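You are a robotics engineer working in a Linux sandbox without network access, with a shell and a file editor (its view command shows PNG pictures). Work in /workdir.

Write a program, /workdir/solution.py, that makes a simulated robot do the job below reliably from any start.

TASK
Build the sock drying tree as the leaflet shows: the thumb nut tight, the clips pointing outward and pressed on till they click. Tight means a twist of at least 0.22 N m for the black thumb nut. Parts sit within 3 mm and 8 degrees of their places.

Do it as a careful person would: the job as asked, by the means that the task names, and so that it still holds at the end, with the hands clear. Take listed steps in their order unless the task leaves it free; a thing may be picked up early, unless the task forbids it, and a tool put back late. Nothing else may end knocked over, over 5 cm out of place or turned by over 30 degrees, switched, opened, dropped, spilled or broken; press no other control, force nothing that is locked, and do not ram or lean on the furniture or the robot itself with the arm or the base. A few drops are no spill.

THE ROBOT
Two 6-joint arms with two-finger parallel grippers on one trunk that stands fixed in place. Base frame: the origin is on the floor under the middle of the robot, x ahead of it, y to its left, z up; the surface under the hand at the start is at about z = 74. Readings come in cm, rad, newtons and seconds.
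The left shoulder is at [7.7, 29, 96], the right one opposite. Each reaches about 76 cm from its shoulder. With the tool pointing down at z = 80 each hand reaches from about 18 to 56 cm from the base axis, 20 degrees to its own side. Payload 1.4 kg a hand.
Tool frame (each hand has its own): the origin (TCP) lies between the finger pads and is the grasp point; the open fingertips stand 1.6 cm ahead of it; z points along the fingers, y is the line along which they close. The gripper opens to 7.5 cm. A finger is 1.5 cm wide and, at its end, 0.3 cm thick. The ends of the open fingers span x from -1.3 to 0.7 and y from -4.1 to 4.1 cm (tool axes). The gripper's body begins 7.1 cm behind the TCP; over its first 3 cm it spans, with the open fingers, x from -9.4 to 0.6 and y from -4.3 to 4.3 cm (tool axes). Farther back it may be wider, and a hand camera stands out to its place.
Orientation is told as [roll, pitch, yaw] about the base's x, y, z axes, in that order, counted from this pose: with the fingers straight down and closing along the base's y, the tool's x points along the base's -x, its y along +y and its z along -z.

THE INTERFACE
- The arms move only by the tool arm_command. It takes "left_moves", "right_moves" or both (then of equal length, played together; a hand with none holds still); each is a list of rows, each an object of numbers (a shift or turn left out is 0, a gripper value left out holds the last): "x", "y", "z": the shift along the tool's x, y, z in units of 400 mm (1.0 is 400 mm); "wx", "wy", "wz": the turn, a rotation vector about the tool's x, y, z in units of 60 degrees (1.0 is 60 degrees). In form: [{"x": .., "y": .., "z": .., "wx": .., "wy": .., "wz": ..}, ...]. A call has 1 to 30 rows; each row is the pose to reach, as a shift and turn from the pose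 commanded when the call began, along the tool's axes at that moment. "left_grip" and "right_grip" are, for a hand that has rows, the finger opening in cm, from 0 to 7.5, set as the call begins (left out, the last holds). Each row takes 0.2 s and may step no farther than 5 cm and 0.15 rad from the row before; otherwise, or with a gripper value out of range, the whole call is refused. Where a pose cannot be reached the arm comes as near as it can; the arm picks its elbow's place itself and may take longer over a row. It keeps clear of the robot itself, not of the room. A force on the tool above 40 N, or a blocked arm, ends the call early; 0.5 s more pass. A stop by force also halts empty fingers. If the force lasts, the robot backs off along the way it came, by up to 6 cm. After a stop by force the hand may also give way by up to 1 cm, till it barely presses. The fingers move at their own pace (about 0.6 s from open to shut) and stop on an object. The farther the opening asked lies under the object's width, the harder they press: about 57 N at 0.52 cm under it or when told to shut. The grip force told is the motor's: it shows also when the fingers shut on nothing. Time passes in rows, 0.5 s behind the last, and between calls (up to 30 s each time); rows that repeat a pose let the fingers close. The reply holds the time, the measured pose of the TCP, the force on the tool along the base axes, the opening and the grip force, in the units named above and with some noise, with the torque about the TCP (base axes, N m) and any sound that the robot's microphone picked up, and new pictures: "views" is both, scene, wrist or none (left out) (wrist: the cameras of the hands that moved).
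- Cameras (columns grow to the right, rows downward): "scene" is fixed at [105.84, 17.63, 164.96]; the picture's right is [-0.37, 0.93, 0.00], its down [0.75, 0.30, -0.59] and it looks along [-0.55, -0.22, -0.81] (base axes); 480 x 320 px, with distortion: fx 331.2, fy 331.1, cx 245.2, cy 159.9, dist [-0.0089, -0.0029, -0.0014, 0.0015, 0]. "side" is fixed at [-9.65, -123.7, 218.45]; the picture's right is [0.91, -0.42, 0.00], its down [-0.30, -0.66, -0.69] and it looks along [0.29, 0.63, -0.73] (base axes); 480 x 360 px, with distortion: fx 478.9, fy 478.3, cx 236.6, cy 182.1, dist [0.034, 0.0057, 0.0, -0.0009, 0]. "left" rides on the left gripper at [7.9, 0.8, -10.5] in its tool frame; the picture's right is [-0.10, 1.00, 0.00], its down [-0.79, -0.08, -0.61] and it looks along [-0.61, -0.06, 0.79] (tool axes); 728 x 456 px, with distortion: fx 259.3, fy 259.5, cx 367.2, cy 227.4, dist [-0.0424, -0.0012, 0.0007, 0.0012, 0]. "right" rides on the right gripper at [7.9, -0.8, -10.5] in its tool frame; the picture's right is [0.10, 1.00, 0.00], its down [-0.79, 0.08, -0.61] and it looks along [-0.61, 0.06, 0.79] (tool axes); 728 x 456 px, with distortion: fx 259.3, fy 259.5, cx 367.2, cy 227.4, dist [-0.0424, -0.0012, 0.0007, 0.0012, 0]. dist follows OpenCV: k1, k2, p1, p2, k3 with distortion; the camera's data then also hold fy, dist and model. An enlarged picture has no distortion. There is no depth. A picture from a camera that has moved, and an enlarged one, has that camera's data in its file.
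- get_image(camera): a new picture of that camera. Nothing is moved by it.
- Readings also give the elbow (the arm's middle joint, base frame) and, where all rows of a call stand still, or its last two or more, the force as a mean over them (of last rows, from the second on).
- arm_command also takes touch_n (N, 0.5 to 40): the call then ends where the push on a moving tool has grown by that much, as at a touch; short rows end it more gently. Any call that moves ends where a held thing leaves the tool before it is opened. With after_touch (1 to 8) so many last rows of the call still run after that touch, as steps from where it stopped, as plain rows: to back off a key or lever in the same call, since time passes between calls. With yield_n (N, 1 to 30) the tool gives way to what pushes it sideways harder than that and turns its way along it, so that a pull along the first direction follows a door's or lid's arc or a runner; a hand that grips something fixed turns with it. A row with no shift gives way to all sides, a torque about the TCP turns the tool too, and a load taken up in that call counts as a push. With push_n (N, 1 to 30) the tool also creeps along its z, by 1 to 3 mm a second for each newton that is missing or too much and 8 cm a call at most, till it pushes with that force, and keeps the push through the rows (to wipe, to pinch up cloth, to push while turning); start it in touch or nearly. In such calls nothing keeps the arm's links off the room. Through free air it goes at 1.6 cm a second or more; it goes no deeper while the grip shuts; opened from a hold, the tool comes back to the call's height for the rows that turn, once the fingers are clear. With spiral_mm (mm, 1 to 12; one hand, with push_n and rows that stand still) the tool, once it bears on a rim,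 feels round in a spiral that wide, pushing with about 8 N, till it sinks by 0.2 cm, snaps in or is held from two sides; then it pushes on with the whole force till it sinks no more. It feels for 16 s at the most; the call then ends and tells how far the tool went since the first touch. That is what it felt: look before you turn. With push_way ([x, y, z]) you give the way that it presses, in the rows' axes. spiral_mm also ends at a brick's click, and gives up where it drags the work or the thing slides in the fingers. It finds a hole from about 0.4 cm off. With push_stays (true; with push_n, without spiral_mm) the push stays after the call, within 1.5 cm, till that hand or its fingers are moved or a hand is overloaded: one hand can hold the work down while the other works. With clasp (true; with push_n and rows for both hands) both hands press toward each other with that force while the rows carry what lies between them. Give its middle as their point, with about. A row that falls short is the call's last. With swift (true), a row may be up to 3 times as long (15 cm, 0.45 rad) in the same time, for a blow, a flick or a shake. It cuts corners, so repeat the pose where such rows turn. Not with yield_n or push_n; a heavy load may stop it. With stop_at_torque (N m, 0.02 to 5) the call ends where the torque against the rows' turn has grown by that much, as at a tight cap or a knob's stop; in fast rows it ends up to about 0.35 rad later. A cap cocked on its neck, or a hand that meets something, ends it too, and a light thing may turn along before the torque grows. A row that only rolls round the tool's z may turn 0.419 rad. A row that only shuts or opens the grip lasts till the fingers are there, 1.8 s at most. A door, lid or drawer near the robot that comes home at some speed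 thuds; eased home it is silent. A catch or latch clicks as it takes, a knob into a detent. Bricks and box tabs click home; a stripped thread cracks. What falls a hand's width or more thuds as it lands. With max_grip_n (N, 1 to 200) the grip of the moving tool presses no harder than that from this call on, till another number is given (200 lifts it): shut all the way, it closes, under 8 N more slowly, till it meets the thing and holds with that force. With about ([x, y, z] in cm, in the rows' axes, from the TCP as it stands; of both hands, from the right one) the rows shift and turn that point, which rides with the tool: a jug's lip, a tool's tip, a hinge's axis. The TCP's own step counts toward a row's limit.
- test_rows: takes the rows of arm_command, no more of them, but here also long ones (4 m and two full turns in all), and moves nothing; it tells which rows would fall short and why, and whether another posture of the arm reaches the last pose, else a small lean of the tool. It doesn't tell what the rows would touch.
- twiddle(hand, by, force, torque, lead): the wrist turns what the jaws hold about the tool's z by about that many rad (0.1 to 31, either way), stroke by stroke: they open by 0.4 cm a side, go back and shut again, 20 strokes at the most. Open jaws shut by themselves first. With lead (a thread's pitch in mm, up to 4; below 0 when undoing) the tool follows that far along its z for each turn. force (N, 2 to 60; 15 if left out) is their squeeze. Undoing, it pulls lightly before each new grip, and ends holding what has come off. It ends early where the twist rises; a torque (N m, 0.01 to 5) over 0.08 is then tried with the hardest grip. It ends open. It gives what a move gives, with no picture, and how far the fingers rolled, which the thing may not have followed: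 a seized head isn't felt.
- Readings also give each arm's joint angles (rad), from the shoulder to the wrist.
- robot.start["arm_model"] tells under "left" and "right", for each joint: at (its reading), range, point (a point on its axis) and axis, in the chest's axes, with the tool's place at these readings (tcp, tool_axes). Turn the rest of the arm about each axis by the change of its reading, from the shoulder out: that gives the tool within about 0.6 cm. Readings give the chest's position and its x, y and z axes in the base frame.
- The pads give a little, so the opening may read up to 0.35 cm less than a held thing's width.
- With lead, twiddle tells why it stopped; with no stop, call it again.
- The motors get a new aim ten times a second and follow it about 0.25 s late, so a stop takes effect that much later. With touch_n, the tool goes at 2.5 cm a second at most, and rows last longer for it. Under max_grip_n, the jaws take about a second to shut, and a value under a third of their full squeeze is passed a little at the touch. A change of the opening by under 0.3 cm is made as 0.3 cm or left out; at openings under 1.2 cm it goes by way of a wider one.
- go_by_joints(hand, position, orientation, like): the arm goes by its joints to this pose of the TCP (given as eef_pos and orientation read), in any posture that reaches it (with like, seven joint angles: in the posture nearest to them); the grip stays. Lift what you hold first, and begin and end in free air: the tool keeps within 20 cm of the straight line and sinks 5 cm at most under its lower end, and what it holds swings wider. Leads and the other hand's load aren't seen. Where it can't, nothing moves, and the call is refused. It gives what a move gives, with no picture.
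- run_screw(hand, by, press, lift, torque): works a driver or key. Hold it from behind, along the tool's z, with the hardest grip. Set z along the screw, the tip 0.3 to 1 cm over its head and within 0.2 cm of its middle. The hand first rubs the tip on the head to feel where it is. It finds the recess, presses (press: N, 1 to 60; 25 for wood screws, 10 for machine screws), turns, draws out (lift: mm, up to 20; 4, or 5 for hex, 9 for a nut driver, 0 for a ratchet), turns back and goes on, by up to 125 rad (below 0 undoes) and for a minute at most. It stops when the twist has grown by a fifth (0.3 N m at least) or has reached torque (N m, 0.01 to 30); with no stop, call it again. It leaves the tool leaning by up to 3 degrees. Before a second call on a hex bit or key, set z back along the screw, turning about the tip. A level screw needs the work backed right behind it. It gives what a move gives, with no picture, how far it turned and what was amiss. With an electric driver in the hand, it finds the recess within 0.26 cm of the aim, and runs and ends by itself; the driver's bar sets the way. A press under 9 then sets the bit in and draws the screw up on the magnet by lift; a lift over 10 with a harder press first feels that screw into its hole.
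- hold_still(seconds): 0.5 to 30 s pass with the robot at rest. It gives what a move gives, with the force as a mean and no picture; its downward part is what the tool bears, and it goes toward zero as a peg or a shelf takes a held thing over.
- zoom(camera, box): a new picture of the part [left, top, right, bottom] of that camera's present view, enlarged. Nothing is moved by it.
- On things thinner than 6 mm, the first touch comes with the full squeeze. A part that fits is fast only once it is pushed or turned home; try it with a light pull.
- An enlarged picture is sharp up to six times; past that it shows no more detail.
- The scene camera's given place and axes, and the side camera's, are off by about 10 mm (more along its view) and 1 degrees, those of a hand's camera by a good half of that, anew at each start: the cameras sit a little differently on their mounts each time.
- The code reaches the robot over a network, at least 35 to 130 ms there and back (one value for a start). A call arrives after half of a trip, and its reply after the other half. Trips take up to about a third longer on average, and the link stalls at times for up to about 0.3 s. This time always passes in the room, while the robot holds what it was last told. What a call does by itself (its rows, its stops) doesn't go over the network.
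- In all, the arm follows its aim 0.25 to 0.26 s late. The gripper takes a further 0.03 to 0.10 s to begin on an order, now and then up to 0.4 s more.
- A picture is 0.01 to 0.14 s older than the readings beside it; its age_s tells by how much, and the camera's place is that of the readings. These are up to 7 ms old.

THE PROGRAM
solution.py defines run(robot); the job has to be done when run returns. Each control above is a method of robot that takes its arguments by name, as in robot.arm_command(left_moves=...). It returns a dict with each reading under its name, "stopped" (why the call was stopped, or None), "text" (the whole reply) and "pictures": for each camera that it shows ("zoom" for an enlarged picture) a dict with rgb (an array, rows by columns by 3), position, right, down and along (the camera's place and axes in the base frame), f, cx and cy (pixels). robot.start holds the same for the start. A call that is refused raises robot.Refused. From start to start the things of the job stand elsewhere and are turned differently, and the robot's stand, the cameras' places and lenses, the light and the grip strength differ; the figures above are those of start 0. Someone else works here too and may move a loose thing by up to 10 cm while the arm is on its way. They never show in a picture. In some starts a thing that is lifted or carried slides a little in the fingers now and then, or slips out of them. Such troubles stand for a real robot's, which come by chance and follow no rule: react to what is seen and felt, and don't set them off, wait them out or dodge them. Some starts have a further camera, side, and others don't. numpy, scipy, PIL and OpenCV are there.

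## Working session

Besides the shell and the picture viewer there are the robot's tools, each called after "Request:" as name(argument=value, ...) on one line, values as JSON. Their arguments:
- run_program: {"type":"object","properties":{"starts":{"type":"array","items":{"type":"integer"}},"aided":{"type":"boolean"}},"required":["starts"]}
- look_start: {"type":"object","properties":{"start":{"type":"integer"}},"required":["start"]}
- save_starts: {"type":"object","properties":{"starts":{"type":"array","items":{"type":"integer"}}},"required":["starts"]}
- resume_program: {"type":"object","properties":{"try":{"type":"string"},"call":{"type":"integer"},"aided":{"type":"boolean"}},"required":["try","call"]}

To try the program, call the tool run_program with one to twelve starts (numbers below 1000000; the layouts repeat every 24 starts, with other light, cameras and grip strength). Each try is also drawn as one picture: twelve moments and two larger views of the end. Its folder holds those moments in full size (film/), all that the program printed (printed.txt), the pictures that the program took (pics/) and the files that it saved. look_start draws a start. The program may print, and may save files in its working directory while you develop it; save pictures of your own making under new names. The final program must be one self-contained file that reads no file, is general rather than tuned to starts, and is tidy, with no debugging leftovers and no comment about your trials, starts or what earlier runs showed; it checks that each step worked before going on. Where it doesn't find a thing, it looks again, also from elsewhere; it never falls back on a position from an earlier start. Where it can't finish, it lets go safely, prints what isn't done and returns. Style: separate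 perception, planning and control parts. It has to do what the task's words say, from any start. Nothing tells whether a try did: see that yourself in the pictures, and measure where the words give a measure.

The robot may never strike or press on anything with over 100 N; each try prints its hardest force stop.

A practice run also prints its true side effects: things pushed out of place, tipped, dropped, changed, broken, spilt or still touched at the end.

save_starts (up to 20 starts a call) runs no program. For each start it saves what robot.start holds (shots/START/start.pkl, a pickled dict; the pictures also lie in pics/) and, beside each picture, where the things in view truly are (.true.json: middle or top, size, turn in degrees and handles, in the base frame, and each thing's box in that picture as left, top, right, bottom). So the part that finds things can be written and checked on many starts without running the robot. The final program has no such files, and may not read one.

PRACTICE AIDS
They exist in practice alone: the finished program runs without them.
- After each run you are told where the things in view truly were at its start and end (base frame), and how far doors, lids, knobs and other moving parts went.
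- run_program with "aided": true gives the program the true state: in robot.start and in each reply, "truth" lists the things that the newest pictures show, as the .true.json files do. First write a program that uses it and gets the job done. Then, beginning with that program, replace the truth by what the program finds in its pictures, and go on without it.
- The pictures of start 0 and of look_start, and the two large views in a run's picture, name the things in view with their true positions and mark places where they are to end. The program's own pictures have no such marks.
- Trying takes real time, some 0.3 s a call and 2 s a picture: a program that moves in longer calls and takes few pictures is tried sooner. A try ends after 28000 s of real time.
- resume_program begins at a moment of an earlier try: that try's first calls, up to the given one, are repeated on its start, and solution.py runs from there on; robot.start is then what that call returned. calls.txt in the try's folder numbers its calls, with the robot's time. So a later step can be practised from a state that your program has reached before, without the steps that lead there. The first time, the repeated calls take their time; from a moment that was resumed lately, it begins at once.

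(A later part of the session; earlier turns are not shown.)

```bash
cd /workdir; cat src/e_vision.py
```

```text
# ======================================================================================
# Perception: pictures, colours, and the fit of a shape's edges to a picture
# ======================================================================================

TABLE_TINT = np.array([0.6, 0.48, 0.375], np.float32)
COLOURS = {     # hue, saturation and brightness, once the table has been given its tint
    "table": ((12, 38), (0.22, 0.58), (0.2, 9)),
    "yellow": ((36, 65), (0.55, 1), (0.15, 9)),
    "green": ((100, 190), (0.18, 1), (0.1, 9)),
    "blue": ((200, 260), (0.42, 1), (0.08, 9)),
    "orange": ((0, 32), (0.62, 1), (0.2, 9)),
    "white": ((0, 360), (0, 0.2), (0.42, 9)),
    "grey": ((0, 360), (0, 0.25), (0.08, 0.55)),
    "dark": ((0, 360), (0, 1), (0, 0.2)),
}


def camera_pose(picture):
    axes = np.c_[picture["right"], picture["down"], picture["along"]]
    return pose(picture["position"], Rotation.from_matrix(axes).as_rotvec())


class Lens:
    """A camera's place and the way that it maps points to pixels."""

    def __init__(self, picture, place):
        self.place, self.eye = place, place[:3, 3]
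        self.size = np.array(picture["rgb"].shape[1::-1])
        self.focal = np.array([picture["f"], picture.get("fy", picture["f"])], float)
        self.centre = np.array([picture["cx"], picture["cy"]], float)
        self.bend = np.array(picture.get("dist", np.zeros(5)), float)

    def local(self, points):
        return (np.asarray(points) - self.eye) @ self.place[:3, :3]

    def pixels(self, points):
        local = self.local(points)
        flat = np.clip(local[..., :2] / np.maximum(local[..., 2:], 0.3), -1.9, 1.9)
        x, y, r2 = flat[..., 0], flat[..., 1], (flat ** 2).sum(-1)
        k1, k2, p1, p2, _ = self.bend
        scale = 1 + k1 * np.minimum(r2, 3.2) + k2 * np.minimum(r2, 3.2) ** 2
        bent = [x * scale + 2 * p1 * x * y + p2 * (r2 + 2 * x * x), y * scale + p1 * (r2 + 2 * y * y) + 2 * p2 * x * y]
        return np.stack(bent, -1) * self.focal + self.centre

    def shows(self, pixels, border=4):
        return ((pixels > border) & (pixels < self.size - 1 - border)).all(-1)

    def on_level(self, pixels, z):
        """Where the rays through these pixels meet a level plane."""
        flat = cv2.undistortPoints(((pixels - self.centre) / self.focal).reshape(-1, 1, 2), np.eye(3), self.bend)[:, 0]
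        rays = np.c_[flat, np.ones(len(flat))] @ self.place[:3, :3].T
        return self.eye + rays * ((z - self.eye[2]) / np.minimum(rays[:, 2:], -1e-3))

    def silhouette(self, shape, place):
        image = np.zeros(self.size[::-1], np.uint8)
        for corners in shape.corners:
            cv2.fillConvexPoly(image, cv2.convexHull(self.pixels(apply(place, corners)).round().astype(np.int32)), 1)
        return image

    def unhidden(self, points, blockers):
        """Which points are not behind one of the blockers, each a shape with its place."""
        seen = np.ones(len(points), bool)
        rays = points - self.eye
        lengths = np.linalg.norm(rays, axis=1)
        for shape, place in blockers:
            middle, radius = apply(place, shape.bounds[0]) - self.eye, shape.bounds[1] + 0.2
            share = np.clip(rays @ middle / lengths ** 2, 0, 1)
            near = seen & (np.linalg.norm(share[:, None] * rays - middle, axis=1) < radius)
            if near.any():
                back = inverse(place)
                seen[near] = ~shape.hides(apply(back, self.eye), apply(back, points[near]), 0.05)
        return seen


class View(Lens):
    def __init__(self, picture, place, gain):
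        super().__init__(picture, place)
        self.gain = gain  # dev
        self.rgb = picture["rgb"].astype(np.float32) / 255 * gain
        self.hsv = cv2.cvtColor(cv2.GaussianBlur(self.rgb, (0, 0), 0.8), cv2.COLOR_RGB2HSV)

    def mask(self, colour):
        low, high = np.array(COLOURS[colour], np.float32).T
        found = cv2.inRange(self.hsv, low, high + 1e-3) > 0
        if colour == "dark":
            found |= self.mask("grey") & (self.hsv[..., 2] < 0.4)
        return found


def colour_gain(pictures):
    """Factors for red, green and blue that give the table, in the upper part of the pictures, its tint."""
    pixels = np.vstack([picture["rgb"][:190:4, 120:-120:4].reshape(-1, 3) for picture in pictures]).astype(np.float32) / 255
    hue, saturation, value = cv2.cvtColor(pixels[None], cv2.COLOR_RGB2HSV)[0].T
    brown = (hue > 5) & (hue < 42) & (saturation > 0.15) & (saturation < 0.62) & (value > 0.15)
    return TABLE_TINT / np.median(pixels[brown] if brown.any() else pixels, 0)


def looked_up(image, pixels):
    columns, rows = np.clip(pixels.round().astype(int), 0, np.array(image.shape[1::-1]) - 1).T
    return image[rows, columns]


@dataclass
class Edges:
    """The visible edge points of a shape at a place."""
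    points: np.ndarray      # in the shape's frame
    pixels: np.ndarray
    normals: np.ndarray     # across the edge in the picture; on the outline they point outward
    outline: np.ndarray


def visible_edges(view, shape, place, blockers):
    eye = apply(inverse(place), view.eye)
    points, tangents = shape.edges(eye)
    world = apply(place, points)
    pixels = view.pixels(world)
    along = view.pixels(apply(place, points + 0.01 * tangents)) - pixels
    lengths = np.linalg.norm(along, axis=1)
    keep = view.shows(pixels) & (lengths > 0.003 * view.focal[0] / np.maximum(view.local(world)[:, 2], 1))
    keep &= ~shape.hides(eye, points, -0.012)
    keep[keep] = view.unhidden(world[keep], blockers)
    points, pixels, normals = points[keep], pixels[keep], along[keep, ::-1] * (-1, 1) / lengths[keep, None]
    body = view.silhouette(shape, place).astype(int)
    side = looked_up(body, pixels - 4 * normals) - looked_up(body, pixels + 4 * normals)
    return Edges(points, pixels, normals * np.where(side < 0, -1, 1)[:, None], (side != 0) & (points[:, 2] < shape.coloured_up_to))


def edge_offsets(image, pixels, normals, reach):
    """Along each normal, the offset and strength of the best edge within reach. In a mask it must fall outward."""
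    steps = np.arange(-reach - 3, reach + 3.1, 0.5)
    profiles = 0
    for aside in (-1.5, 0, 1.5):
        grid = (pixels + aside * normals[:, ::-1] * (1, -1))[:, None] + steps[:, None] * normals[:, None]
        profiles += cv2.remap(image, grid.astype(np.float32), None, cv2.INTER_LINEAR, borderMode=cv2.BORDER_REPLICATE) / 3
    if image.ndim == 2:
        strength = -gaussian_filter1d(profiles, 3, axis=1, order=1) * 12
    else:
        strength = np.linalg.norm(gaussian_filter1d(profiles, 1.6, axis=1, order=1), axis=2) * 45
    peak = (strength >= np.roll(strength, 1, 1)) & (strength > np.roll(strength, -1, 1)) & (np.abs(steps) <= reach)
    score = peak * strength * np.exp(-0.85 * (steps / reach) ** 2)
    rows, best = np.arange(len(pixels)), score.argmax(1).clip(1, len(steps) - 2)
    before, at, after = (strength[rows, best + k] for k in (-1, 0, 1))
    offsets = steps[best] + 0.25 * (before - after) / np.minimum(before - 2 * at + after, -1e-6)
    found = (score[rows, best] > 0) & (at > 0.25)
    return np.where(found, offsets, 0), np.where(found, np.minimum(at, 1), 0)


@dataclass
class Fit:
    place: np.ndarray
    information: np.ndarray     # what the picture alone tells about a shift and turn from that place
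    pull: np.ndarray            # and the way in which it pulls
    seen: float = 0.0           # length of the visible edges
    outline: float = 0.0        # share of the outline that lies on an edge of the picture
    detail: float = 0.0         # the same for all edges
    colour: float = 0.0         # share of the outline with the right colour inside

    @property
    def good(self):
        return self.seen > 2.5 and self.outline > 0.55 and self.colour > 0.6

    @property
    def merit(self):
        return self.outline + self.detail + self.colour


class Fitter:
    """Finds the place of a shape in a view, from a guess with its covariance."""

    MODEL_ERROR, PIXEL_ERROR, INDEPENDENT_POINTS = 0.015, 0.4, 20

    def __init__(self, view, shape, blockers):
        self.view, self.shape, self.blockers = view, shape, blockers
        self.mask = cv2.morphologyEx(view.mask(shape.colour).astype(np.float32), cv2.MORPH_CLOSE, np.ones((5, 5)))

    def fit(self, guess, spread, starts=()):
        """The best fit, begun at the guess or else at each of the starts."""
        spread = spread + np.diag([1e-6] * 3 + [1e-9] * 3)
        fits = [self._refine(self._slide(start, spread), start, spread) for start in (starts or [guess])]
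        return max(fits, key=lambda fit: fit.merit)

    def _scale(self, place):
        """Pixels a cm."""
        return self.view.focal[0] / max(3.0, self.view.local(apply(place, self.shape.bounds[0]))[2])

    def _slide(self, place, spread):
        """Shifts the shape across the picture to where it best covers its colour."""
        view, scale = self.view, self._scale(place)
        across = view.place[:3, :2]
        doubt = 3 * scale * math.sqrt(np.linalg.eigvalsh(across.T @ spread[:3, :3] @ across).max())
        if doubt < 10:
            return place
        window = int(min(doubt, 240) / 3)
        body, field = view.silhouette(self.shape, place)[::3, ::3], (2 * self.mask - 1)[::3, ::3]
        for shape, at in self.blockers:
            if shape.colour in ("dark", self.shape.colour):
                field = field * (1 - view.silhouette(shape, at)[::3, ::3])
        template = 2.0 * body.astype(np.float32) - cv2.dilate(body, np.ones((9, 9)))
        scores = cv2.matchTemplate(np.pad(field, window), template, cv2.TM_CCORR)
        offsets = np.stack(np.meshgrid(*[np.arange(-window, window + 1)] * 2), -1)
        scores = scores - 0.05 * body.sum() * (offsets ** 2).sum(-1) / window ** 2
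        return shifted(place, across @ offsets.reshape(-1, 2)[scores.argmax()] * 3 / scale)

    def _refine(self, place, guess, spread):
        prior = np.linalg.inv(spread)
        fit = Fit(place, np.zeros((6, 6)), np.zeros(6))
        for coarse, reach in ((True, 24), (True, 12), (True, 6), (False, 4), (False, 3), (False, 2.5)):
            edges = visible_edges(self.view, self.shape, fit.place, self.blockers)
            use = edges.outline if coarse else np.ones(len(edges.points), bool)
            if use.sum() < 8:
                continue
            offsets, weights = edge_offsets(self.mask if coarse else self.view.rgb, edges.pixels[use], edges.normals[use], reach)
            found = edges.pixels[use] + offsets[:, None] * edges.normals[use]
            for _ in range(3):
                fit = self._step(fit.place, edges.points[use], found, edges.normals[use], weights, reach, guess, prior)
        return self._rate(fit)

    def _step(self, place, points, found, normals, weights, reach, guess, prior):
        view, scale = self.view, self._scale(place)
        world = apply(place, points)
        local = view.local(world)
        misses = ((found - view.pixels(world)) * normals).sum(1)
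        slopes = np.c_[normals, -(normals * local[:, :2]).sum(1) / local[:, 2]] * view.focal[0] / local[:, 2:]
        slopes = slopes @ view.place[:3, :3].T
        rows = np.c_[slopes, np.cross(world - place[:3, 3], slopes)]
        weights = weights / (1 + (misses / max(0.7, reach / 4)) ** 2)
        weights *= min(1, self.INDEPENDENT_POINTS / (weights.sum() + 1e-9))
        weights /= self.PIXEL_ERROR ** 2 + (self.MODEL_ERROR * scale) ** 2
        information, pull = rows.T @ (weights[:, None] * rows), rows.T @ (weights * misses)
        step = np.linalg.solve(information + prior, pull - prior @ between(guess, place))
        return Fit(nudged(place, step), information, pull - information @ step)

    def _rate(self, fit):
        edges = visible_edges(self.view, self.shape, fit.place, self.blockers)
        if edges.outline.sum() >= 8:
            tolerance = max(1.3, 0.03 * self._scale(fit.place))
            offsets, weights = edge_offsets(self.view.rgb, edges.pixels, edges.normals, tolerance + 1)
            on_edge = (weights > 0) & (np.abs(offsets) < tolerance)
            fit.seen = len(on_edge) * self.shape.spacing
            fit.outline, fit.detail = on_edge[edges.outline].mean(), on_edge.mean()
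            fit.colour = looked_up(self.mask, edges.pixels - 5 * edges.normals)[edges.outline].mean()
        return fit


def candidates(view, hand_mask):
    """Kinds and rough places of the patches of a part's colour and size that lie on the table."""
    table, found = view.mask("table"), []
    barred = cv2.dilate(hand_mask, np.ones((11, 11))) > 0
    barred[:2] = barred[-2:] = barred[:, :2] = barred[:, -2:] = True
    for kind in KINDS:
        mask = (view.mask(kind.shape.colour) & (hand_mask == 0)).astype(np.uint8)
        mask = cv2.morphologyEx(mask, cv2.MORPH_CLOSE, np.ones((3, 3)))
        if kind in (STAND, DRIP, NUT):
            mask = cv2.morphologyEx(mask, cv2.MORPH_OPEN, np.ones((5, 5)))
        count, labels, stats, _ = cv2.connectedComponentsWithStats(mask)
        for label in np.nonzero(stats[1:, 4] >= 20)[0] + 1:
            patch = labels == label
            around = (cv2.dilate(patch.astype(np.uint8), np.ones((11, 11))) > 0) & ~cv2.dilate(mask, np.ones((5, 5))).astype(bool)
            if barred[patch].any() or table[around].mean() < 0.45:
                continue
            spots = view.on_level(np.argwhere(patch)[:, ::-1].astype(float), TABLE + kind.middle[2])
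            centre, (a, b), angle = cv2.minAreaRect(spots[:, :2].astype(np.float32))
            if 0.6 * kind.length < max(a, b) < 1.35 * kind.length + 2.5 and (kind.period > 3 or min(a, b) > 0.55 * kind.length):
                place = upright((*centre, TABLE), (angle + 90 * (b > a)) * DEG if kind.period > 3 else 0.0)
                found.append((kind, place @ pose((-kind.middle[0], 0, 0))))
    return found


def hex_scores(view, stand, yaws, blockers):
    """How well the corners of the stand's hexagon, at each of the yaws, lie on edges of the picture."""
    axis = apply(stand, np.linspace(POST_TOP + 0.5, HEX_TOP - 0.4, 30)[:, None] * UP)
    axis = axis[view.shows(view.pixels(axis)) & view.unhidden(axis, blockers)]
    if len(axis) < 12:
        return np.zeros(len(yaws))
    towards = math.atan2(*(view.eye - axis[0])[1::-1])
    away, aside = apart(view.eye, axis[0]), np.arange(-0.9, 0.9, 0.005)
    grid = view.pixels(axis[:, None] + aside[:, None] * heading(towards + math.pi / 2)).astype(np.float32)
    profile = cv2.remap(view.rgb, grid, None, cv2.INTER_LINEAR, borderMode=cv2.BORDER_REPLICATE)
    strength = np.linalg.norm(np.median(gaussian_filter1d(profile, 3, axis=1, order=1), axis=0), axis=1) ** 0.5
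    strength = strength / strength.mean() - 1
    shifts, scores, radius = np.arange(-0.1, 0.1, 0.005), [], 1 / math.sqrt(3)
    for yaw in yaws:
        corners = wrap(yaw + np.arange(30, 360, 60) * DEG - towards)
        corners = corners[np.abs(corners) < 120 * DEG - math.asin(0.5 / away)]
        across = radius * np.sin(corners) * away / (away - radius * np.cos(corners))
        scores.append(np.interp(shifts[:, None] + across, aside, strength).sum(1).max())
    return np.array(scores)


class TableMap:
    """Where the table's top is, and where the leaflet stands on it, from views of it."""

    CELL, ORIGIN, SIZE = 0.5, np.array([10.0, -80.0]), (180, 320)

    def __init__(self, views):
        cells = np.stack(np.meshgrid(*map(np.arange, self.SIZE), indexing="ij"), -1)
        points = np.concatenate([self.ORIGIN + cells * self.CELL, np.full((*self.SIZE, 1), TABLE)], -1).reshape(-1, 3)
        table, white = np.zeros((2, len(points)), bool)
        for view, hand_mask in views:
            pixels = view.pixels(points)
            seen = view.shows(pixels) & (looked_up(hand_mask, pixels) == 0)
            table |= seen & looked_up(view.mask("table"), pixels)
            white |= seen & looked_up(view.mask("white"), pixels)
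        table = cv2.morphologyEx(table.reshape(self.SIZE).astype(np.uint8), cv2.MORPH_OPEN, np.ones((5, 5)))
        self.leaflet = self._find_leaflet(table, white.reshape(self.SIZE) & (table == 0))
        _, labels, stats, _ = cv2.connectedComponentsWithStats(table)
        top = binary_fill_holes(labels == 1 + stats[1:, 4].argmax()) if len(stats) > 1 else table
        self.inland = cv2.distanceTransform(np.pad(top, 1).astype(np.uint8), cv2.DIST_L2, 5)[1:-1, 1:-1] * self.CELL

    def _find_leaflet(self, table, white):
        """The straight edge, as wide as the leaflet, with table before it and white behind it."""
        reach = int(LEAFLET_WIDTH / 2 / self.CELL) + 8
        x, y = np.mgrid[-reach:reach + 1, -reach:reach + 1] * self.CELL
        best, foot = 0.55, None
        for yaw in np.arange(-60, 61, 2) * DEG:
            behind, along = x * math.cos(yaw) + y * math.sin(yaw), np.abs(y * math.cos(yaw) - x * math.sin(yaw))
            strips = [((np.abs(behind - middle) < 1) & (along < LEAFLET_WIDTH / 2)).astype(np.float32) for middle in (-1, 1)]
            shares = [cv2.filter2D(image.astype(np.float32), -1, strip / strip.sum(), borderType=cv2.BORDER_CONSTANT)
                      for image, strip in zip((table, white), strips)]
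            score = shares[0] * shares[1]
            if score.max() > best:
                best = score.max()
                foot = upright((*(self.ORIGIN + np.array(np.unravel_index(score.argmax(), self.SIZE)) * self.CELL), TABLE), yaw)
        return foot

    def from_edge(self, points):
        """How far these points lie from the edge of the table's top."""
        return looked_up(self.inland.T, (np.asarray(points)[..., :2] - self.ORIGIN) / self.CELL)
```

```bash
cd /workdir; cat src/f_world.py src/g_eyes.py
```

```text
@dataclass(eq=False)
class Thing:
    kind: Kind
    place: np.ndarray
    slot: slice                 # its share of the estimator's state
    mounted: bool = False
    sightings: int = 0

    @property
    def middle(self):
        return apply(self.place, self.kind.middle)


class World:
    """A Kalman filter for the places of the things and for the errors of each arm's readings.

    An arm's true joint angles are the readings plus an offset, a sag under its own weight, and a
    wobble that fades as it moves on. Its camera sits a little off the given mount.
    """

    OFFSET, SAG, WOBBLE, MOUNT, PER_ARM, MOST_THINGS = 0, 6, 12, 18, 24, 24
    SAG_MEAN = np.array([0, 0.04, 0.06, 0.4, 0.4, 0]) * DEG
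    WOBBLE_SIZE = np.array([0.08, 0.08, 0.08, 0.13, 0.13, 0.15]) * DEG

    def __init__(self, mounts):
        self.mounts, self.things = dict(mounts), []
        self.errors = {name: np.r_[np.zeros(6), self.SAG_MEAN, np.zeros(6)] for name in SIDES}
        arm = np.r_[np.array([1, 1.5, 1.5, 2.5, 2, 2]) * DEG, self.SAG_MEAN * 0.8, self.WOBBLE_SIZE, [0.4] * 3, [0.6 * DEG] * 3]
        self.covariance = np.diag(np.r_[arm, arm, np.zeros(6 * self.MOST_THINGS)] ** 2)
        self.table = None

    def _share(self, name, part):
        first = self.PER_ARM * list(SIDES).index(name) + part
        return slice(first, first + 6)

    def joint_errors(self, name, q):
        offset, sag, wobble = self.errors[name].reshape(3, 6)
        return offset + sag * weight_torques(q, SIDES[name]) + wobble

    def tool(self, name, q):
        """The true pose of the tool at these readings."""
        return forward(q + self.joint_errors(name, q), SIDES[name])

    def arm_moved(self, name, change):
        if change > 5e-4:
            kept, wobble = 0.9 * math.exp(-change / 0.25), self._share(name, self.WOBBLE)
            self.errors[name][self.WOBBLE:] *= kept
            self.covariance[wobble] *= kept
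            self.covariance[:, wobble] *= kept
            self.covariance[wobble, wobble] += np.diag((1 - kept ** 2) * self.WOBBLE_SIZE ** 2)

    def loose(self, kind=None):
        return [thing for thing in self.things if not thing.mounted and kind in (None, thing.kind)]

    def mounted(self, kind):
        return [thing for thing in self.things if thing.mounted and thing.kind is kind]

    def add(self, kind, place, shifts, turns, mounted=False):
        taken = {thing.slot.start for thing in self.things}
        first = next(k for k in range(2 * self.PER_ARM, len(self.covariance), 6) if k not in taken)
        thing = Thing(kind, place, slice(first, first + 6), mounted)
        self.covariance[thing.slot] = self.covariance[:, thing.slot] = 0
        self.things.append(thing)
        self.doubt(thing, shifts, turns)
        return thing

    def doubt(self, thing, shifts, turns):
        """Allows for a move of the thing, by so much along and about the base's axes."""
        self.covariance[thing.slot, thing.slot] += np.diag(np.r_[shifts, turns[:2], turns[2] * (thing.kind.period > 0)] ** 2)

    def _sensitivity(self, name, q, thing):
        """How each state shifts and turns the thing, or else the fingers, in the eyes of a camera."""
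        rows, tool = np.zeros((6, len(self.covariance))), self.tool(name, q)
        point = (thing.place if thing else tool)[:3, 3]
        lever, axes = point - (tool @ self.mounts[name])[:3, 3], tool[:3, :3]
        rows[:, self._share(name, self.MOUNT)] = -np.block([[axes, np.cross(axes.T, lever).T], [0 * axes, axes]])
        if thing:
            joints = jacobian(q + self.joint_errors(name, q), SIDES[name], point)
            rows[:, self._share(name, self.OFFSET)] = rows[:, self._share(name, self.WOBBLE)] = -joints
            rows[:, self._share(name, self.SAG)] = -joints * weight_torques(q, SIDES[name])
            rows[:, thing.slot] = np.eye(6)
        return rows

    def spread(self, name, q, thing=None):
        rows = self._sensitivity(name, q, thing)
        return rows @ self.covariance @ rows.T

    def learn(self, name, q, fit, thing=None):
        """Takes in the fit of a thing, or else of the fingers, seen from the hand's camera."""
        rows = self._sensitivity(name, q, thing)
        miss = between(thing.place if thing else self.tool(name, q), fit.place)
        cross = self.covariance @ rows.T
        gain = cross @ np.linalg.inv(np.eye(6) + fit.information @ rows @ cross)
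        change = gain @ (fit.information @ miss + fit.pull)
        self.covariance -= gain @ fit.information @ cross.T
        self.covariance = (self.covariance + self.covariance.T) / 2
        for arm in SIDES:
            self.errors[arm] += change[self._share(arm, 0).start:self._share(arm, self.MOUNT).start]
            self.mounts[arm] = nudged(self.mounts[arm], change[self._share(arm, self.MOUNT)])
        for each in self.things:
            each.place = nudged(each.place, change[each.slot])
        if thing:
            thing.sightings += 1


class Eyes:
    """Takes pictures with the hands' cameras and keeps the world up to date with them."""

    def __init__(self, robot, world):
        self.robot, self.world = robot, world
        self.gains = {name: colour_gain([robot.start["pictures"][name]]) for name in SIDES}

    def lens(self, hand, tool=None):
        """The hand's camera, where it is now or where it would be with the tool at a pose."""
        tool = hand.tool if tool is None else tool
        return Lens(self.robot.start["pictures"][hand.name], tool @ self.world.mounts[hand.name])

    def _view(self, hand, picture):
        hand.note_camera(camera_pose(picture))
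        return View(picture, self.lens(hand).place, self.gains[hand.name])

    def wide_picture(self, hand):
        DEV.call()  # dev
        return self.robot.get_image(camera=hand.name)["pictures"][hand.name]

    def closeup(self, hand, points, slack):
        """An enlarged view of these points with some room round them; None if they don't show."""
        lens = self.lens(hand)
        pixels = lens.pixels(points)
        shown = lens.shows(pixels)
        if shown.mean() < 0.25:
            return None
        room = slack * lens.focal[0] / np.median(lens.local(points)[shown, 2]) + 3
        low, high = pixels[shown].min(0) - room, pixels[shown].max(0) + room
        size = lens.size * np.clip(((high - low) / lens.size).max(), 1 / 6, 0.98)
        corner = np.clip((low + high - size) / 2, 0, lens.size - size)
        DEV.call()  # dev
        return self._view(hand, self.robot.zoom(camera=hand.name, box=np.r_[corner, corner + size].round(1).tolist())["pictures"]["zoom"])

    def blockers(self, hand, without=None, tool=None):
        tool = hand.tool if tool is None else tool
        found = [(hand_shape(round(hand.width, 2)), tool)]
        found += [(thing.kind.shape, thing.place) for thing in self.world.things if thing is not without]
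        if hand.held and hand.held is not without:
            found.append((hand.held.kind.shape, tool @ hand.held.place))
        return found

    def sight_fingers(self, hand):
        """Finds out how the camera sits on the hand."""
        shape = hand_shape(round(hand.width, 2))
        view = self.closeup(hand, apply(hand.tool, shape.points), 0.5)
        fit = Fitter(view, shape, []).fit(hand.tool, self.world.spread(hand.name, hand.q))
        DEV.fit("fingers", view, shape, hand.tool, self.world.spread(hand.name, hand.q), [], None, fit)  # dev
        if fit.good:
            self.world.learn(hand.name, hand.q, fit)
        return fit.good

    def sight(self, hand, thing, starts=(), moved=None):
        """Measures a thing where it is believed to be; failing that, allows for a move (shifts, turns)."""
        world, shape = self.world, thing.kind.shape
        spread = world.spread(hand.name, hand.q, thing)
        slack = min(2.0, 0.5 + 2 * math.sqrt(spread[:2, :2].trace()) + (moved[0][0] if moved else 0))
        view = self.closeup(hand, apply(starts[0] if starts else thing.place, thing.kind.probes), slack)
        if view is None:
            return False
        fitter = Fitter(view, shape, self.blockers(hand, thing))
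        fit = fitter.fit(thing.place, spread, starts)
        DEV.fit(thing.kind.name, view, shape, thing.place, spread, fitter.blockers, starts, fit)  # dev
        if moved and not (fit.good and fit.outline > 0.75):
            wider = fitter.fit(thing.place, spread + spread_of(np.eye(4), *moved), starts)
            DEV.fit(thing.kind.name + " moved", view, shape, thing.place, spread + spread_of(np.eye(4), *moved), fitter.blockers, starts, wider)  # dev
            if wider.good and wider.merit > fit.merit + 0.1:
                world.doubt(thing, *moved)
                fit = wider
        if fit.good:
            world.learn(hand.name, hand.q, fit, thing)
        return fit.good

    def sight_held(self, hand):
        """Measures how the held part sits in the fingers. It can slide along them and swing between them."""
        held, tool = hand.held, hand.tool
        shape, guess = held.kind.shape, tool @ held.place
        view = self.closeup(hand, apply(guess, held.kind.probes), 0.8)
        if view is None:
            return False
        fitter, pad = Fitter(view, shape, self.blockers(hand, held)), apply(inverse(held.place), (0, 0, 1))
        lever = np.kron([[0, 1], [0, 0]], np.cross(np.eye(3), guess[:3, 3] - apply(guess, pad)).T) + np.eye(6)
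        spread = lever @ spread_of(tool, (0.25, 0.06, 0.25), np.array([2, 5, 3]) * DEG) @ lever.T
        fit = fitter.fit(guess, spread)
        DEV.fit("held " + held.kind.name, view, shape, guess, spread, fitter.blockers, None, fit)  # dev
        if not (fit.good and fit.outline > 0.75):
            swung = [turned_about(guess, pad, angle * DEG * tool[:3, 1]) for angle in (-25, -12, 0, 12, 25)]
            fit = max(fit, fitter.fit(guess, 3 * spread, swung), key=lambda each: each.merit)
            DEV.fit("held swung " + held.kind.name, view, shape, guess, 3 * spread, fitter.blockers, swung, fit)  # dev
        if fit.good:
            place = fit.place
            if not held.kind.period:
                place = place @ upright((0, 0, 0), -yaw_of(inverse(guess) @ place))
            held.place = inverse(tool) @ place
        return fit.good

    def hex_scores(self, hand, stand, yaws):
        view = self.closeup(hand, apply(stand.place, np.linspace(POST_TOP, HEX_TOP, 9)[:, None] * UP), 0.8)
        scores = hex_scores(view, stand.place, yaws, self.blockers(hand, stand)) if view else np.zeros(len(yaws))
        DEV.hexagon(view, stand, yaws, scores, self.blockers(hand, stand))  # dev
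        return scores

    def covered(self, hand, view):
        """The part of a view that the hand, its load and the tree take up."""
        mask = np.zeros(view.size[::-1], np.uint8)
        tree = [(thing.kind.shape, thing.place) for thing in self.world.things if thing.mounted]
        load = [(hand.held.kind.shape, hand.tool @ hand.held.place)] if hand.held else []
        for shape, place in [(hand_shape(round(hand.width, 2)), hand.tool)] + load + tree:
            mask |= view.silhouette(shape, place)
        return cv2.dilate(mask, np.ones((7, 7)))

    def glance(self, hand, picture=None, again=0):
        """Brings the loose things in line with a wide view: measures new ones, and so many known ones again."""
        view = self._view(hand, picture or self.wide_picture(hand))
        covered, matched = self.covered(hand, view), []
        found = [(kind, view.pixels(apply(place, kind.middle)), yaw_of(place)) for kind, place in candidates(view, covered)]
        DEV.glance(view, covered, found)  # dev
        for kind, pixel, yaw in sorted(found, key=lambda each: (each[0].count, -each[0].length)):
            middle = self.lens(hand).on_level(pixel[None], TABLE + kind.middle[2])[0]
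            if min(apart(middle, shoulder(side)) for side in SIDES.values()) > 80 or self.world.mounted(kind) and kind.count == 1:
                continue
            thing = self._known(hand, kind, middle, yaw, matched)
            if thing is None:
                thing = self._register(hand, kind, middle, yaw)
            elif again > 0 and (kind.count == 1 or thing.sightings < 3):
                again -= self.sight(hand, thing, [shifted(thing.place, (middle - thing.middle) * (1, 1, 0))])
            matched += [thing] if thing else []
        self._forget_absent(hand, view, covered, matched)

    def _known(self, hand, kind, middle, yaw, matched):
        for thing in sorted(self.world.loose(kind), key=lambda each: apart(each.middle, middle)):
            doubt = math.sqrt(self.world.spread(hand.name, hand.q, thing)[:2, :2].trace())
            aligned = kind.period < 3 or abs(wrap(yaw - yaw_of(thing.place), math.pi)) < 25 * DEG
            if thing not in matched and aligned and apart(thing.middle, middle) < 1.5 + 0.08 * kind.length + 2.5 * doubt:
                return thing
        return None

    def _register(self, hand, kind, middle, yaw):
        yaws = [yaw, yaw + math.pi] if kind.period > 3 else np.arange(0, kind.period + 1e-6, 12 * DEG)[:5]
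        starts = [upright((*middle[:2], TABLE), each) @ pose((-kind.middle[0], 0, 0)) for each in yaws]
        thing = self.world.add(kind, starts[0], (5, 5, 0.01), np.array([0.05, 0.05, 15]) * DEG)
        view = self.closeup(hand, np.vstack([apply(start, kind.probes) for start in starts]), 1.2)
        spread = self.world.spread(hand.name, hand.q, thing)
        fitter = view and Fitter(view, kind.shape, self.blockers(hand, thing))
        fit = view and fitter.fit(starts[0], spread, starts)
        DEV.fit("new " + kind.name, view, kind.shape, starts[0], spread, fitter and fitter.blockers, starts, fit)  # dev
        if not (fit and fit.good and fit.outline > 0.65):
            self.world.things.remove(thing)
            return None
        thing.place = upright((*fit.place[:2, 3], TABLE), yaw_of(fit.place))
        self.world.learn(hand.name, hand.q, fit, thing)
        for twin in self.world.loose(kind):
            if twin is not thing and apart(twin.middle, thing.middle) < 2.5:
                self.world.things.remove(twin)
        return thing

    def _forget_absent(self, hand, view, covered, matched):
        lens, table = self.lens(hand), view.mask("table")
        for thing in self.world.loose():
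            pixels = lens.pixels((apply(thing.place, thing.kind.probes) + thing.middle) / 2)
            sure = self.world.spread(hand.name, hand.q, thing)[:2, :2].trace() < 0.3 ** 2
            if thing not in matched and sure and lens.shows(pixels).all() and not looked_up(covered, pixels).any():
                if looked_up(table, pixels).mean() > 0.85:
                    DEV.log("gone", thing.kind.name, thing.middle)  # dev
                    self.world.things.remove(thing)
        for kind in KINDS:
            held = hand.held is not None and hand.held.kind is kind
            spare = len(self.world.loose(kind)) + len(self.world.mounted(kind)) + held - kind.count
            fresh = [thing for thing in matched if thing.kind is kind and thing.sightings == 1]
            unseen = [thing for thing in self.world.loose(kind) if thing not in matched]
            unseen.sort(key=lambda thing: min((apart(thing.middle, each.middle) for each in fresh), default=0))
            for thing in unseen[:max(0, spare)]:
                DEV.log("surplus", thing.kind.name, thing.middle)  # dev
                self.world.things.remove(thing)

    def map_table(self, shots):
        """From wide pictures, each with its hand and that hand's readings."""
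        views = []
        for hand, q, picture in shots:
            tool = self.world.tool(hand.name, q)
            view = View(picture, self.lens(hand, tool).place, self.gains[hand.name])
            views.append((view, cv2.dilate(view.silhouette(hand_shape(7.5), tool), np.ones((7, 7)))))
        self.world.table = TableMap(views)
```

```bash
cd /workdir; cat src/h_plan.py
```

```text
# ======================================================================================
# Planning: grasps, places to put things down, and ways that keep clear
# ======================================================================================

@dataclass(eq=False)
class Grasp:
    tool: np.ndarray        # in the part's frame
    width: float
    opening: float
    cost: float
    exact: bool = True      # fit for mounting the part, not only for carrying it
    rise: float = 3.5       # length of the straight way down to it


@dataclass(eq=False)
class Seat:
    """A place in the tree, with the heights above it at which the part's bore has to find something."""
    anchor: Thing
    offset: np.ndarray
    gates: tuple

    @property
    def place(self):
        return self.anchor.place @ self.offset


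@dataclass
class Transfer:
    hand: "Hand"
    thing: Thing
    grasp: Grasp
    goal: object            # a seat, or a place on the table
    cost: float


def pinch(at, lowest, yaw, pitch, roll=0.0):
    """The tool pose with the pads at a point seen from above and the fingertips at a height."""
    tool = tool_pose((0, 0, 0), yaw, pitch, roll)
    tips = apply(tool, [(x, 0, FINGER_TIP) for x in (-FINGER_FRONT, FINGER_FRONT)])
    pad = apply(tool, (0, 0, 1.1))
    return shifted(tool, (at[0] - pad[0], at[1] - pad[1], lowest - tips[:, 2].min()))


@lru_cache
def grasps_of(kind):
    pitches, yaws = np.arange(-10, 46, 5) * DEG, np.arange(0, 360, 15) * DEG

    def effort(pitch):
        return ((pitch - 3 * DEG) / (18 * DEG)) ** 2

    if kind in (ARM, CLIP):
        spots, width, steepest = ((3.7, 4.7), 1.16, 26 * DEG) if kind is ARM else ((1.15,), 1.25, 21 * DEG)
        found = [Grasp(pinch((x, 0), 0.22, flip, pitch), width, 3.0, effort(pitch) + flip / 4 + 0.1 * k, pitch < steepest)
                 for k, x in enumerate(spots) for flip in (0, math.pi) for pitch in pitches]
        return found + [Grasp(pinch(kind.middle, 0.22, flip + skew * DEG, pitch), width, 3 + abs(skew) / 25, effort(pitch) + abs(skew) / 8, False)
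                        for skew in (-55, -40, -20, 0, 20, 40, 55) for flip in (0, math.pi) for pitch in pitches[2:]]
    lowest, width, steepest, rise = {STAND: (10.3, 1.57, 0, 9.0), DRIP: (1.2, 2.98, 0, 4.0), HUB: (2.25, 2.0, 26 * DEG, 4.0),
                                     CLAMP: (0.72, 3.0, 26 * DEG, 3.5), NUT: (0.55, 3.15, 1 * DEG, 3.5)}[kind]
    found = [Grasp(pinch((0, 0), lowest, yaw, pitch), width, width + 2.2, effort(pitch), -DEG < pitch < steepest, rise)
             for yaw in yaws for pitch in pitches[1:]]
    if kind is DRIP:
        found += [Grasp(upright((0, 0, 0), yaw) @ pinch((0, sign * 5.9), 0.6, 0, pitch, -sign * 13 * DEG), 0.27, 2.4, 2 * effort(pitch))
                  for yaw in yaws for sign in (1, -1) for pitch in pitches[1:7]]
    return found


class Planner:
    TRAVEL_MARGIN, GRASP_MARGIN = 2.0, 0.3
    CANOPY = {STAND: 1.0, DRIP: 1.0, HUB: 1.0, ARM: 11.8, CLAMP: 11.8, NUT: 11.8, CLIP: 16.0}  # tree's radius at that step

    def __init__(self, world, hands):
        self.world, self.hands = world, hands
        self.site = None        # the stand's place to be, while it is not yet there
        self.random = np.random.default_rng(0)

    def obstacles(self, hand, without=()):
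        blocks = [SHOULDER_BEAM, TRUNK, block(pose((14, -42 * hand.side, 0)), 89, 140, 0, 22, 17)]
        if self.world.table is None:
            return blocks + [block(pose((60, 0, 0)), 0, TABLE + STUD_TOP, 0, 40, 90), block(pose((80, 0, 0)), 0, 106, 0, 20, 90)]
        if self.world.table.leaflet is not None:
            blocks += leaflet_blocks(self.world.table.leaflet)
        return blocks + [each for thing in self.world.things if thing not in without for each in thing.kind.blocks(thing.place)]

    def future_tree(self, kind):
        if self.site is None:
            return []
        return STAND.blocks(self.site) + [block(self.site, POST_TOP, POST_TOP + 2.5, self.CANOPY[kind])]

    def corridor(self):
        """The strip of table over which the stand will slide."""
        if self.site is None:
            return []
        start, end = self.world.loose(STAND)[0].place[:3, 3], self.site[:3, 3]
        return [block(upright((start + end) / 2, math.atan2(*(end - start)[1::-1])), 0, 5, 8.0, apart(start, end) / 2)]

    @staticmethod
    def clearance(tools, balls, blocks):
        """For each tool pose, the least room between the balls and the blocks or the table."""
        centres = balls[:, :3] @ tools[:, :3, :3].swapaxes(1, 2) + tools[:, None, :3, 3]
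        room = np.minimum(distances(centres, blocks).min(-1), centres[..., 2] - TABLE + 0.15)
        return (room - balls[:, 3]).min(-1)

    @staticmethod
    def balls(hand, opening, held=None):
        balls = hand_balls(round(opening, 1), hand.side)
        return np.vstack([balls, np.c_[apply(held.place, held.kind.probes), np.zeros(len(held.kind.probes))]]) if held else balls

    def strain(self, hand, tools):
        """Grows as the postures for these poses come near the arm's limits; infinite beyond them."""
        q = posture(tools, hand.side) - self.world.errors[hand.name][:6]
        room = np.minimum(q - JOINT_LOW, JOINT_HIGH - q)
        cost = (np.maximum(0.4 - room, 0) ** 2).sum(-1) * 20 + 0.2 * q[..., 5] ** 2
        return np.where((room > 0.08).all(-1), cost, np.inf)

    def _line_strain(self, hand, tools, rise):
        return np.maximum(self.strain(hand, tools), self.strain(hand, shifted(tools, np.multiply.outer(rise, UP))))

    def _line_clear(self, hand, tool, rise, opening, blocks):
        tools = np.array([shifted(tool, height * UP) for height in np.linspace(0, rise, 2 + int(rise / 1.5))])
        return self.clearance(tools, self.balls(hand, opening), blocks).min() > self.GRASP_MARGIN

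    def picks(self, hand, kind, place, grasps, blocks):
        """The strain of each of the grasps that can be had on a part at a place."""
        strains = self._line_strain(hand, place @ np.array([grasp.tool for grasp in grasps]), [grasp.rise for grasp in grasps])
        return {grasp: strain for grasp, strain in zip(grasps, strains)
                if strain < np.inf and self._line_clear(hand, place @ grasp.tool, grasp.rise, grasp.opening, blocks)}

    def best_seat(self, hand, kind, seats, tool, width, blocks):
        """The least straining seat, with that strain, that a part held in this way can be put on."""
        rise = seats[0].gates[0] + 1.0
        strains = self._line_strain(hand, np.array([seat.place for seat in seats]) @ tool, rise)
        for k in np.argsort(strains):
            if strains[k] < np.inf and self._line_clear(hand, seats[k].place @ tool, rise, width + 0.8, blocks):
                return seats[k], strains[k]
        return None

    def mountings(self, kind, seats):
        """For each hand, the grasps with which it can mount the part, each with its best seat and strain."""
        found = {}
        for hand in self.hands:
            blocks = self.obstacles(hand, [seat.anchor for seat in seats if kind is CLIP] + self.world.loose(STAND) * (self.site is not None))
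            options = {grasp: self.best_seat(hand, kind, seats, grasp.tool, grasp.width, blocks) for grasp in grasps_of(kind) if grasp.exact}
            found[hand] = {grasp: option for grasp, option in options.items() if option}
        return found

    def direct(self, things, mountings):
        """The best way to take one of the things straight to a seat."""
        found = [Transfer(hand, thing, grasp, options[grasp][0], strain + 2 * options[grasp][1] + 2 * grasp.cost)
                 for hand, options in mountings.items() if options for thing in things
                 for grasp, strain in self.picks(hand, thing.kind, thing.place, list(options), self.obstacles(hand, [thing])).items()]
        return min(found, key=lambda transfer: transfer.cost, default=None)

    def in_the_way(self, thing):
        """Whether a part lies in the stand's path, or out of reach once the tree stands."""
        if distances(apply(thing.place, thing.kind.probes), self.corridor()).min() < 1.5:
            return True
        gone = [thing] + self.world.loose(STAND)
        for hand in self.hands:
            picks = self.picks(hand, thing.kind, thing.place, grasps_of(thing.kind), self.obstacles(hand, gone) + self.future_tree(thing.kind))
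            if sum(strain + grasp.cost < 5 for grasp, strain in picks.items()) >= 3:
                return False
        return apart(thing.middle, self.site[:3, 3]) < 32

    def free_places(self, kind, without):
        """Places on the table with room for a part."""
        yaws = np.arange(0, 360, 20) * DEG
        spots = np.array([(x, y, TABLE) for x in np.arange(24, 62, 3.0) for y in np.arange(-66, 67, 3.0)])
        turns = np.array([upright((0, 0, 0), yaw) @ pose((-kind.middle[0], 0, 0)) for yaw in yaws])
        places = shifted(np.tile(turns, (len(spots), 1, 1)), np.repeat(spots, len(turns), 0))
        outline = kind.probes[ConvexHull(kind.probes[:, :2]).vertices]
        points = np.vstack([outline, kind.middle]) @ places[:, :3, :3].swapaxes(1, 2) + places[:, None, :3, 3]
        room = distances(points, self.obstacles(self.hands[0], without) + self.corridor()).min((1, 2))
        room = np.minimum(room, self.world.table.from_edge(points.reshape(-1, 3)).reshape(len(places), -1).min(1) - 1)
        return places[room > 2.8], room[room > 2.8]

    def staging(self, thing, mountings):
        """The best way to lay a part down where it can be taken for mounting, or else nearer to that."""
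        kind, ways = thing.kind, []
        places, room = self.free_places(kind, [thing])
        blocks = {hand: self.obstacles(hand, [thing]) for hand in self.hands}
        onward = self._onward_costs(kind, places, mountings) + np.maximum(5 - room, 0) * 0.5
        onward += np.linalg.norm(places[:, :2, 3] - thing.place[:2, 3], axis=1) / 25
        for hand in self.hands:
            picks = self.picks(hand, kind, thing.place, grasps_of(kind), blocks[hand])
            for grasp in sorted(picks, key=lambda each: picks[each] + each.cost)[:12]:
                costs = picks[grasp] + grasp.cost + self._line_strain(hand, places @ grasp.tool, grasp.rise) + onward
                ways += [(costs[k], hand, grasp, k) for k in np.argsort(costs)[:400] if costs[k] < np.inf]

        @lru_cache(maxsize=None)
        def serves(k):
            return any(len(self.picks(hand, kind, places[k], list(options), blocks[hand] + self.future_tree(kind))) >= 2
                       for hand, options in mountings.items() if options)

        for cost, hand, grasp, k in sorted(ways, key=lambda way: way[0]):
            if self._line_clear(hand, places[k] @ grasp.tool, grasp.rise, grasp.opening, blocks[hand]) and serves(k):
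                return Transfer(hand, thing, grasp, places[k], cost)
        return None

    def _onward_costs(self, kind, places, mountings):
        costs = np.full(len(places), np.inf)
        for hand, options in mountings.items():
            for grasp in sorted(options, key=lambda each: each.cost + options[each][1])[:40]:
                costs = np.minimum(costs, self.strain(hand, places @ grasp.tool) + grasp.cost + options[grasp][1])
        tree = self.world.loose(STAND)[0].place if self.site is None else self.site
        middles = places[:, :3, :3] @ kind.middle + places[:, :3, 3]
        return costs + np.maximum(self.CANOPY[kind] + 13 - np.linalg.norm(middles[:, :2] - tree[:2, 3], axis=1), 0)

    def viewpoint(self, hand, eyes, entry, anchor):
        """A tool pose near the entry from which the anchor shows well past the hand and its load."""
        tools = np.array([shifted(entry, entry[:3, :2] @ (back, aside) * (1, 1, 0) + up * UP) for back in (-3, 0, 3, 6)
                          for aside in (-13, -8, -4, 0, 4, 8, 13) for up in (0.5, 3)])
        usable = (self.strain(hand, tools) < np.inf) & (self.clearance(tools, self.balls(hand, hand.width, hand.held), self.obstacles(hand)) > 1.0)
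        points = apply(anchor.place, anchor.kind.probes)

        def worth(tool):
            lens = eyes.lens(hand, tool)
            shown = lens.shows(lens.pixels(points)) & lens.unhidden(points, eyes.blockers(hand, anchor, tool))
            return shown.mean() - 0.03 * norm(tool[:3, 3] - entry[:3, 3])

        return max(tools[usable], key=worth, default=entry)

    def route(self, hand, goal):
        """Postures from where the hand is to the goal posture, with room to spare between them."""
        balls, blocks = self.balls(hand, max(hand.width, hand.opening), hand.held), np.array(self.obstacles(hand))
        errors = self.world.joint_errors(hand.name, hand.q)
        ends = np.array([hand.q, goal])
        end_tools = forward(ends + errors, hand.side)
        end_room = self.clearance(end_tools, balls, blocks)

        def free(postures):
            tools = forward(postures + errors, hand.side)
            gone = np.linalg.norm(tools[:, None, :3, 3] - end_tools[:, :3, 3], axis=-1)
            return self.clearance(tools, balls, blocks) > np.minimum(self.TRAVEL_MARGIN, (end_room + 0.2 * gone - 0.15).min(1))

        def open_between(a, b):
            return free(np.linspace(a, b, 3 + int(np.abs(b - a) @ (45, 45, 30, 25, 20, 12) / 1.5))).all()

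        if open_between(*ends):
            return list(ends)
        lifted = posture(np.array([shifted(tool, h * UP) for tool in end_tools for h in (2, 5, 9, 14, 19)]), hand.side) - errors
        for scatter, count in ((0.2, 120), (0.35, 200), (0.5, 300)):
            noise = self.random.normal(0, scatter, (count, 6)) * (0.8, 1, 1, 0.6, 0.2, 0.8) - (0, 0.6 * scatter, 0, 0, 0, 0)
            noise[:, 3] -= noise[:, 1] + noise[:, 2]
            nodes = np.vstack([lifted, ends[0] + self.random.uniform(-0.1, 1.1, (count, 1)) * (ends[1] - ends[0]) + noise])
            nodes = nodes[((nodes > JOINT_LOW + 0.06) & (nodes < JOINT_HIGH - 0.06)).all(1)]
            nodes = np.vstack([ends, nodes[free(nodes)]])
            way = self._shortest(nodes, forward(nodes, hand.side), open_between)
            if way:
                return way
        return None

    @staticmethod
    def _shortest(nodes, tools, open_between):
        """From the first node to the second; a link is only checked once the shortest way runs over it."""
        marks = np.c_[tools[:, :3, 3], 12 * tools[:, :3, 2], 6 * tools[:, :3, 0]]
        lengths, checked = np.linalg.norm(marks[:, None] - marks, axis=-1) + 1, set()
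        for _ in range(500):
            before = dijkstra(lengths, indices=0, return_predecessors=True)[1]
            way = [1]
            while way[-1] > 0:
                way.append(before[way[-1]])
            if way[-1] < 0:
                return None
            for a, b in zip(way, way[1:]):
                if (a, b) not in checked and not open_between(nodes[a], nodes[b]):
                    lengths[a, b] = lengths[b, a] = np.inf
                    break
                checked.add((a, b))
            else:
                return list(nodes[way[::-1]])
        return None
```

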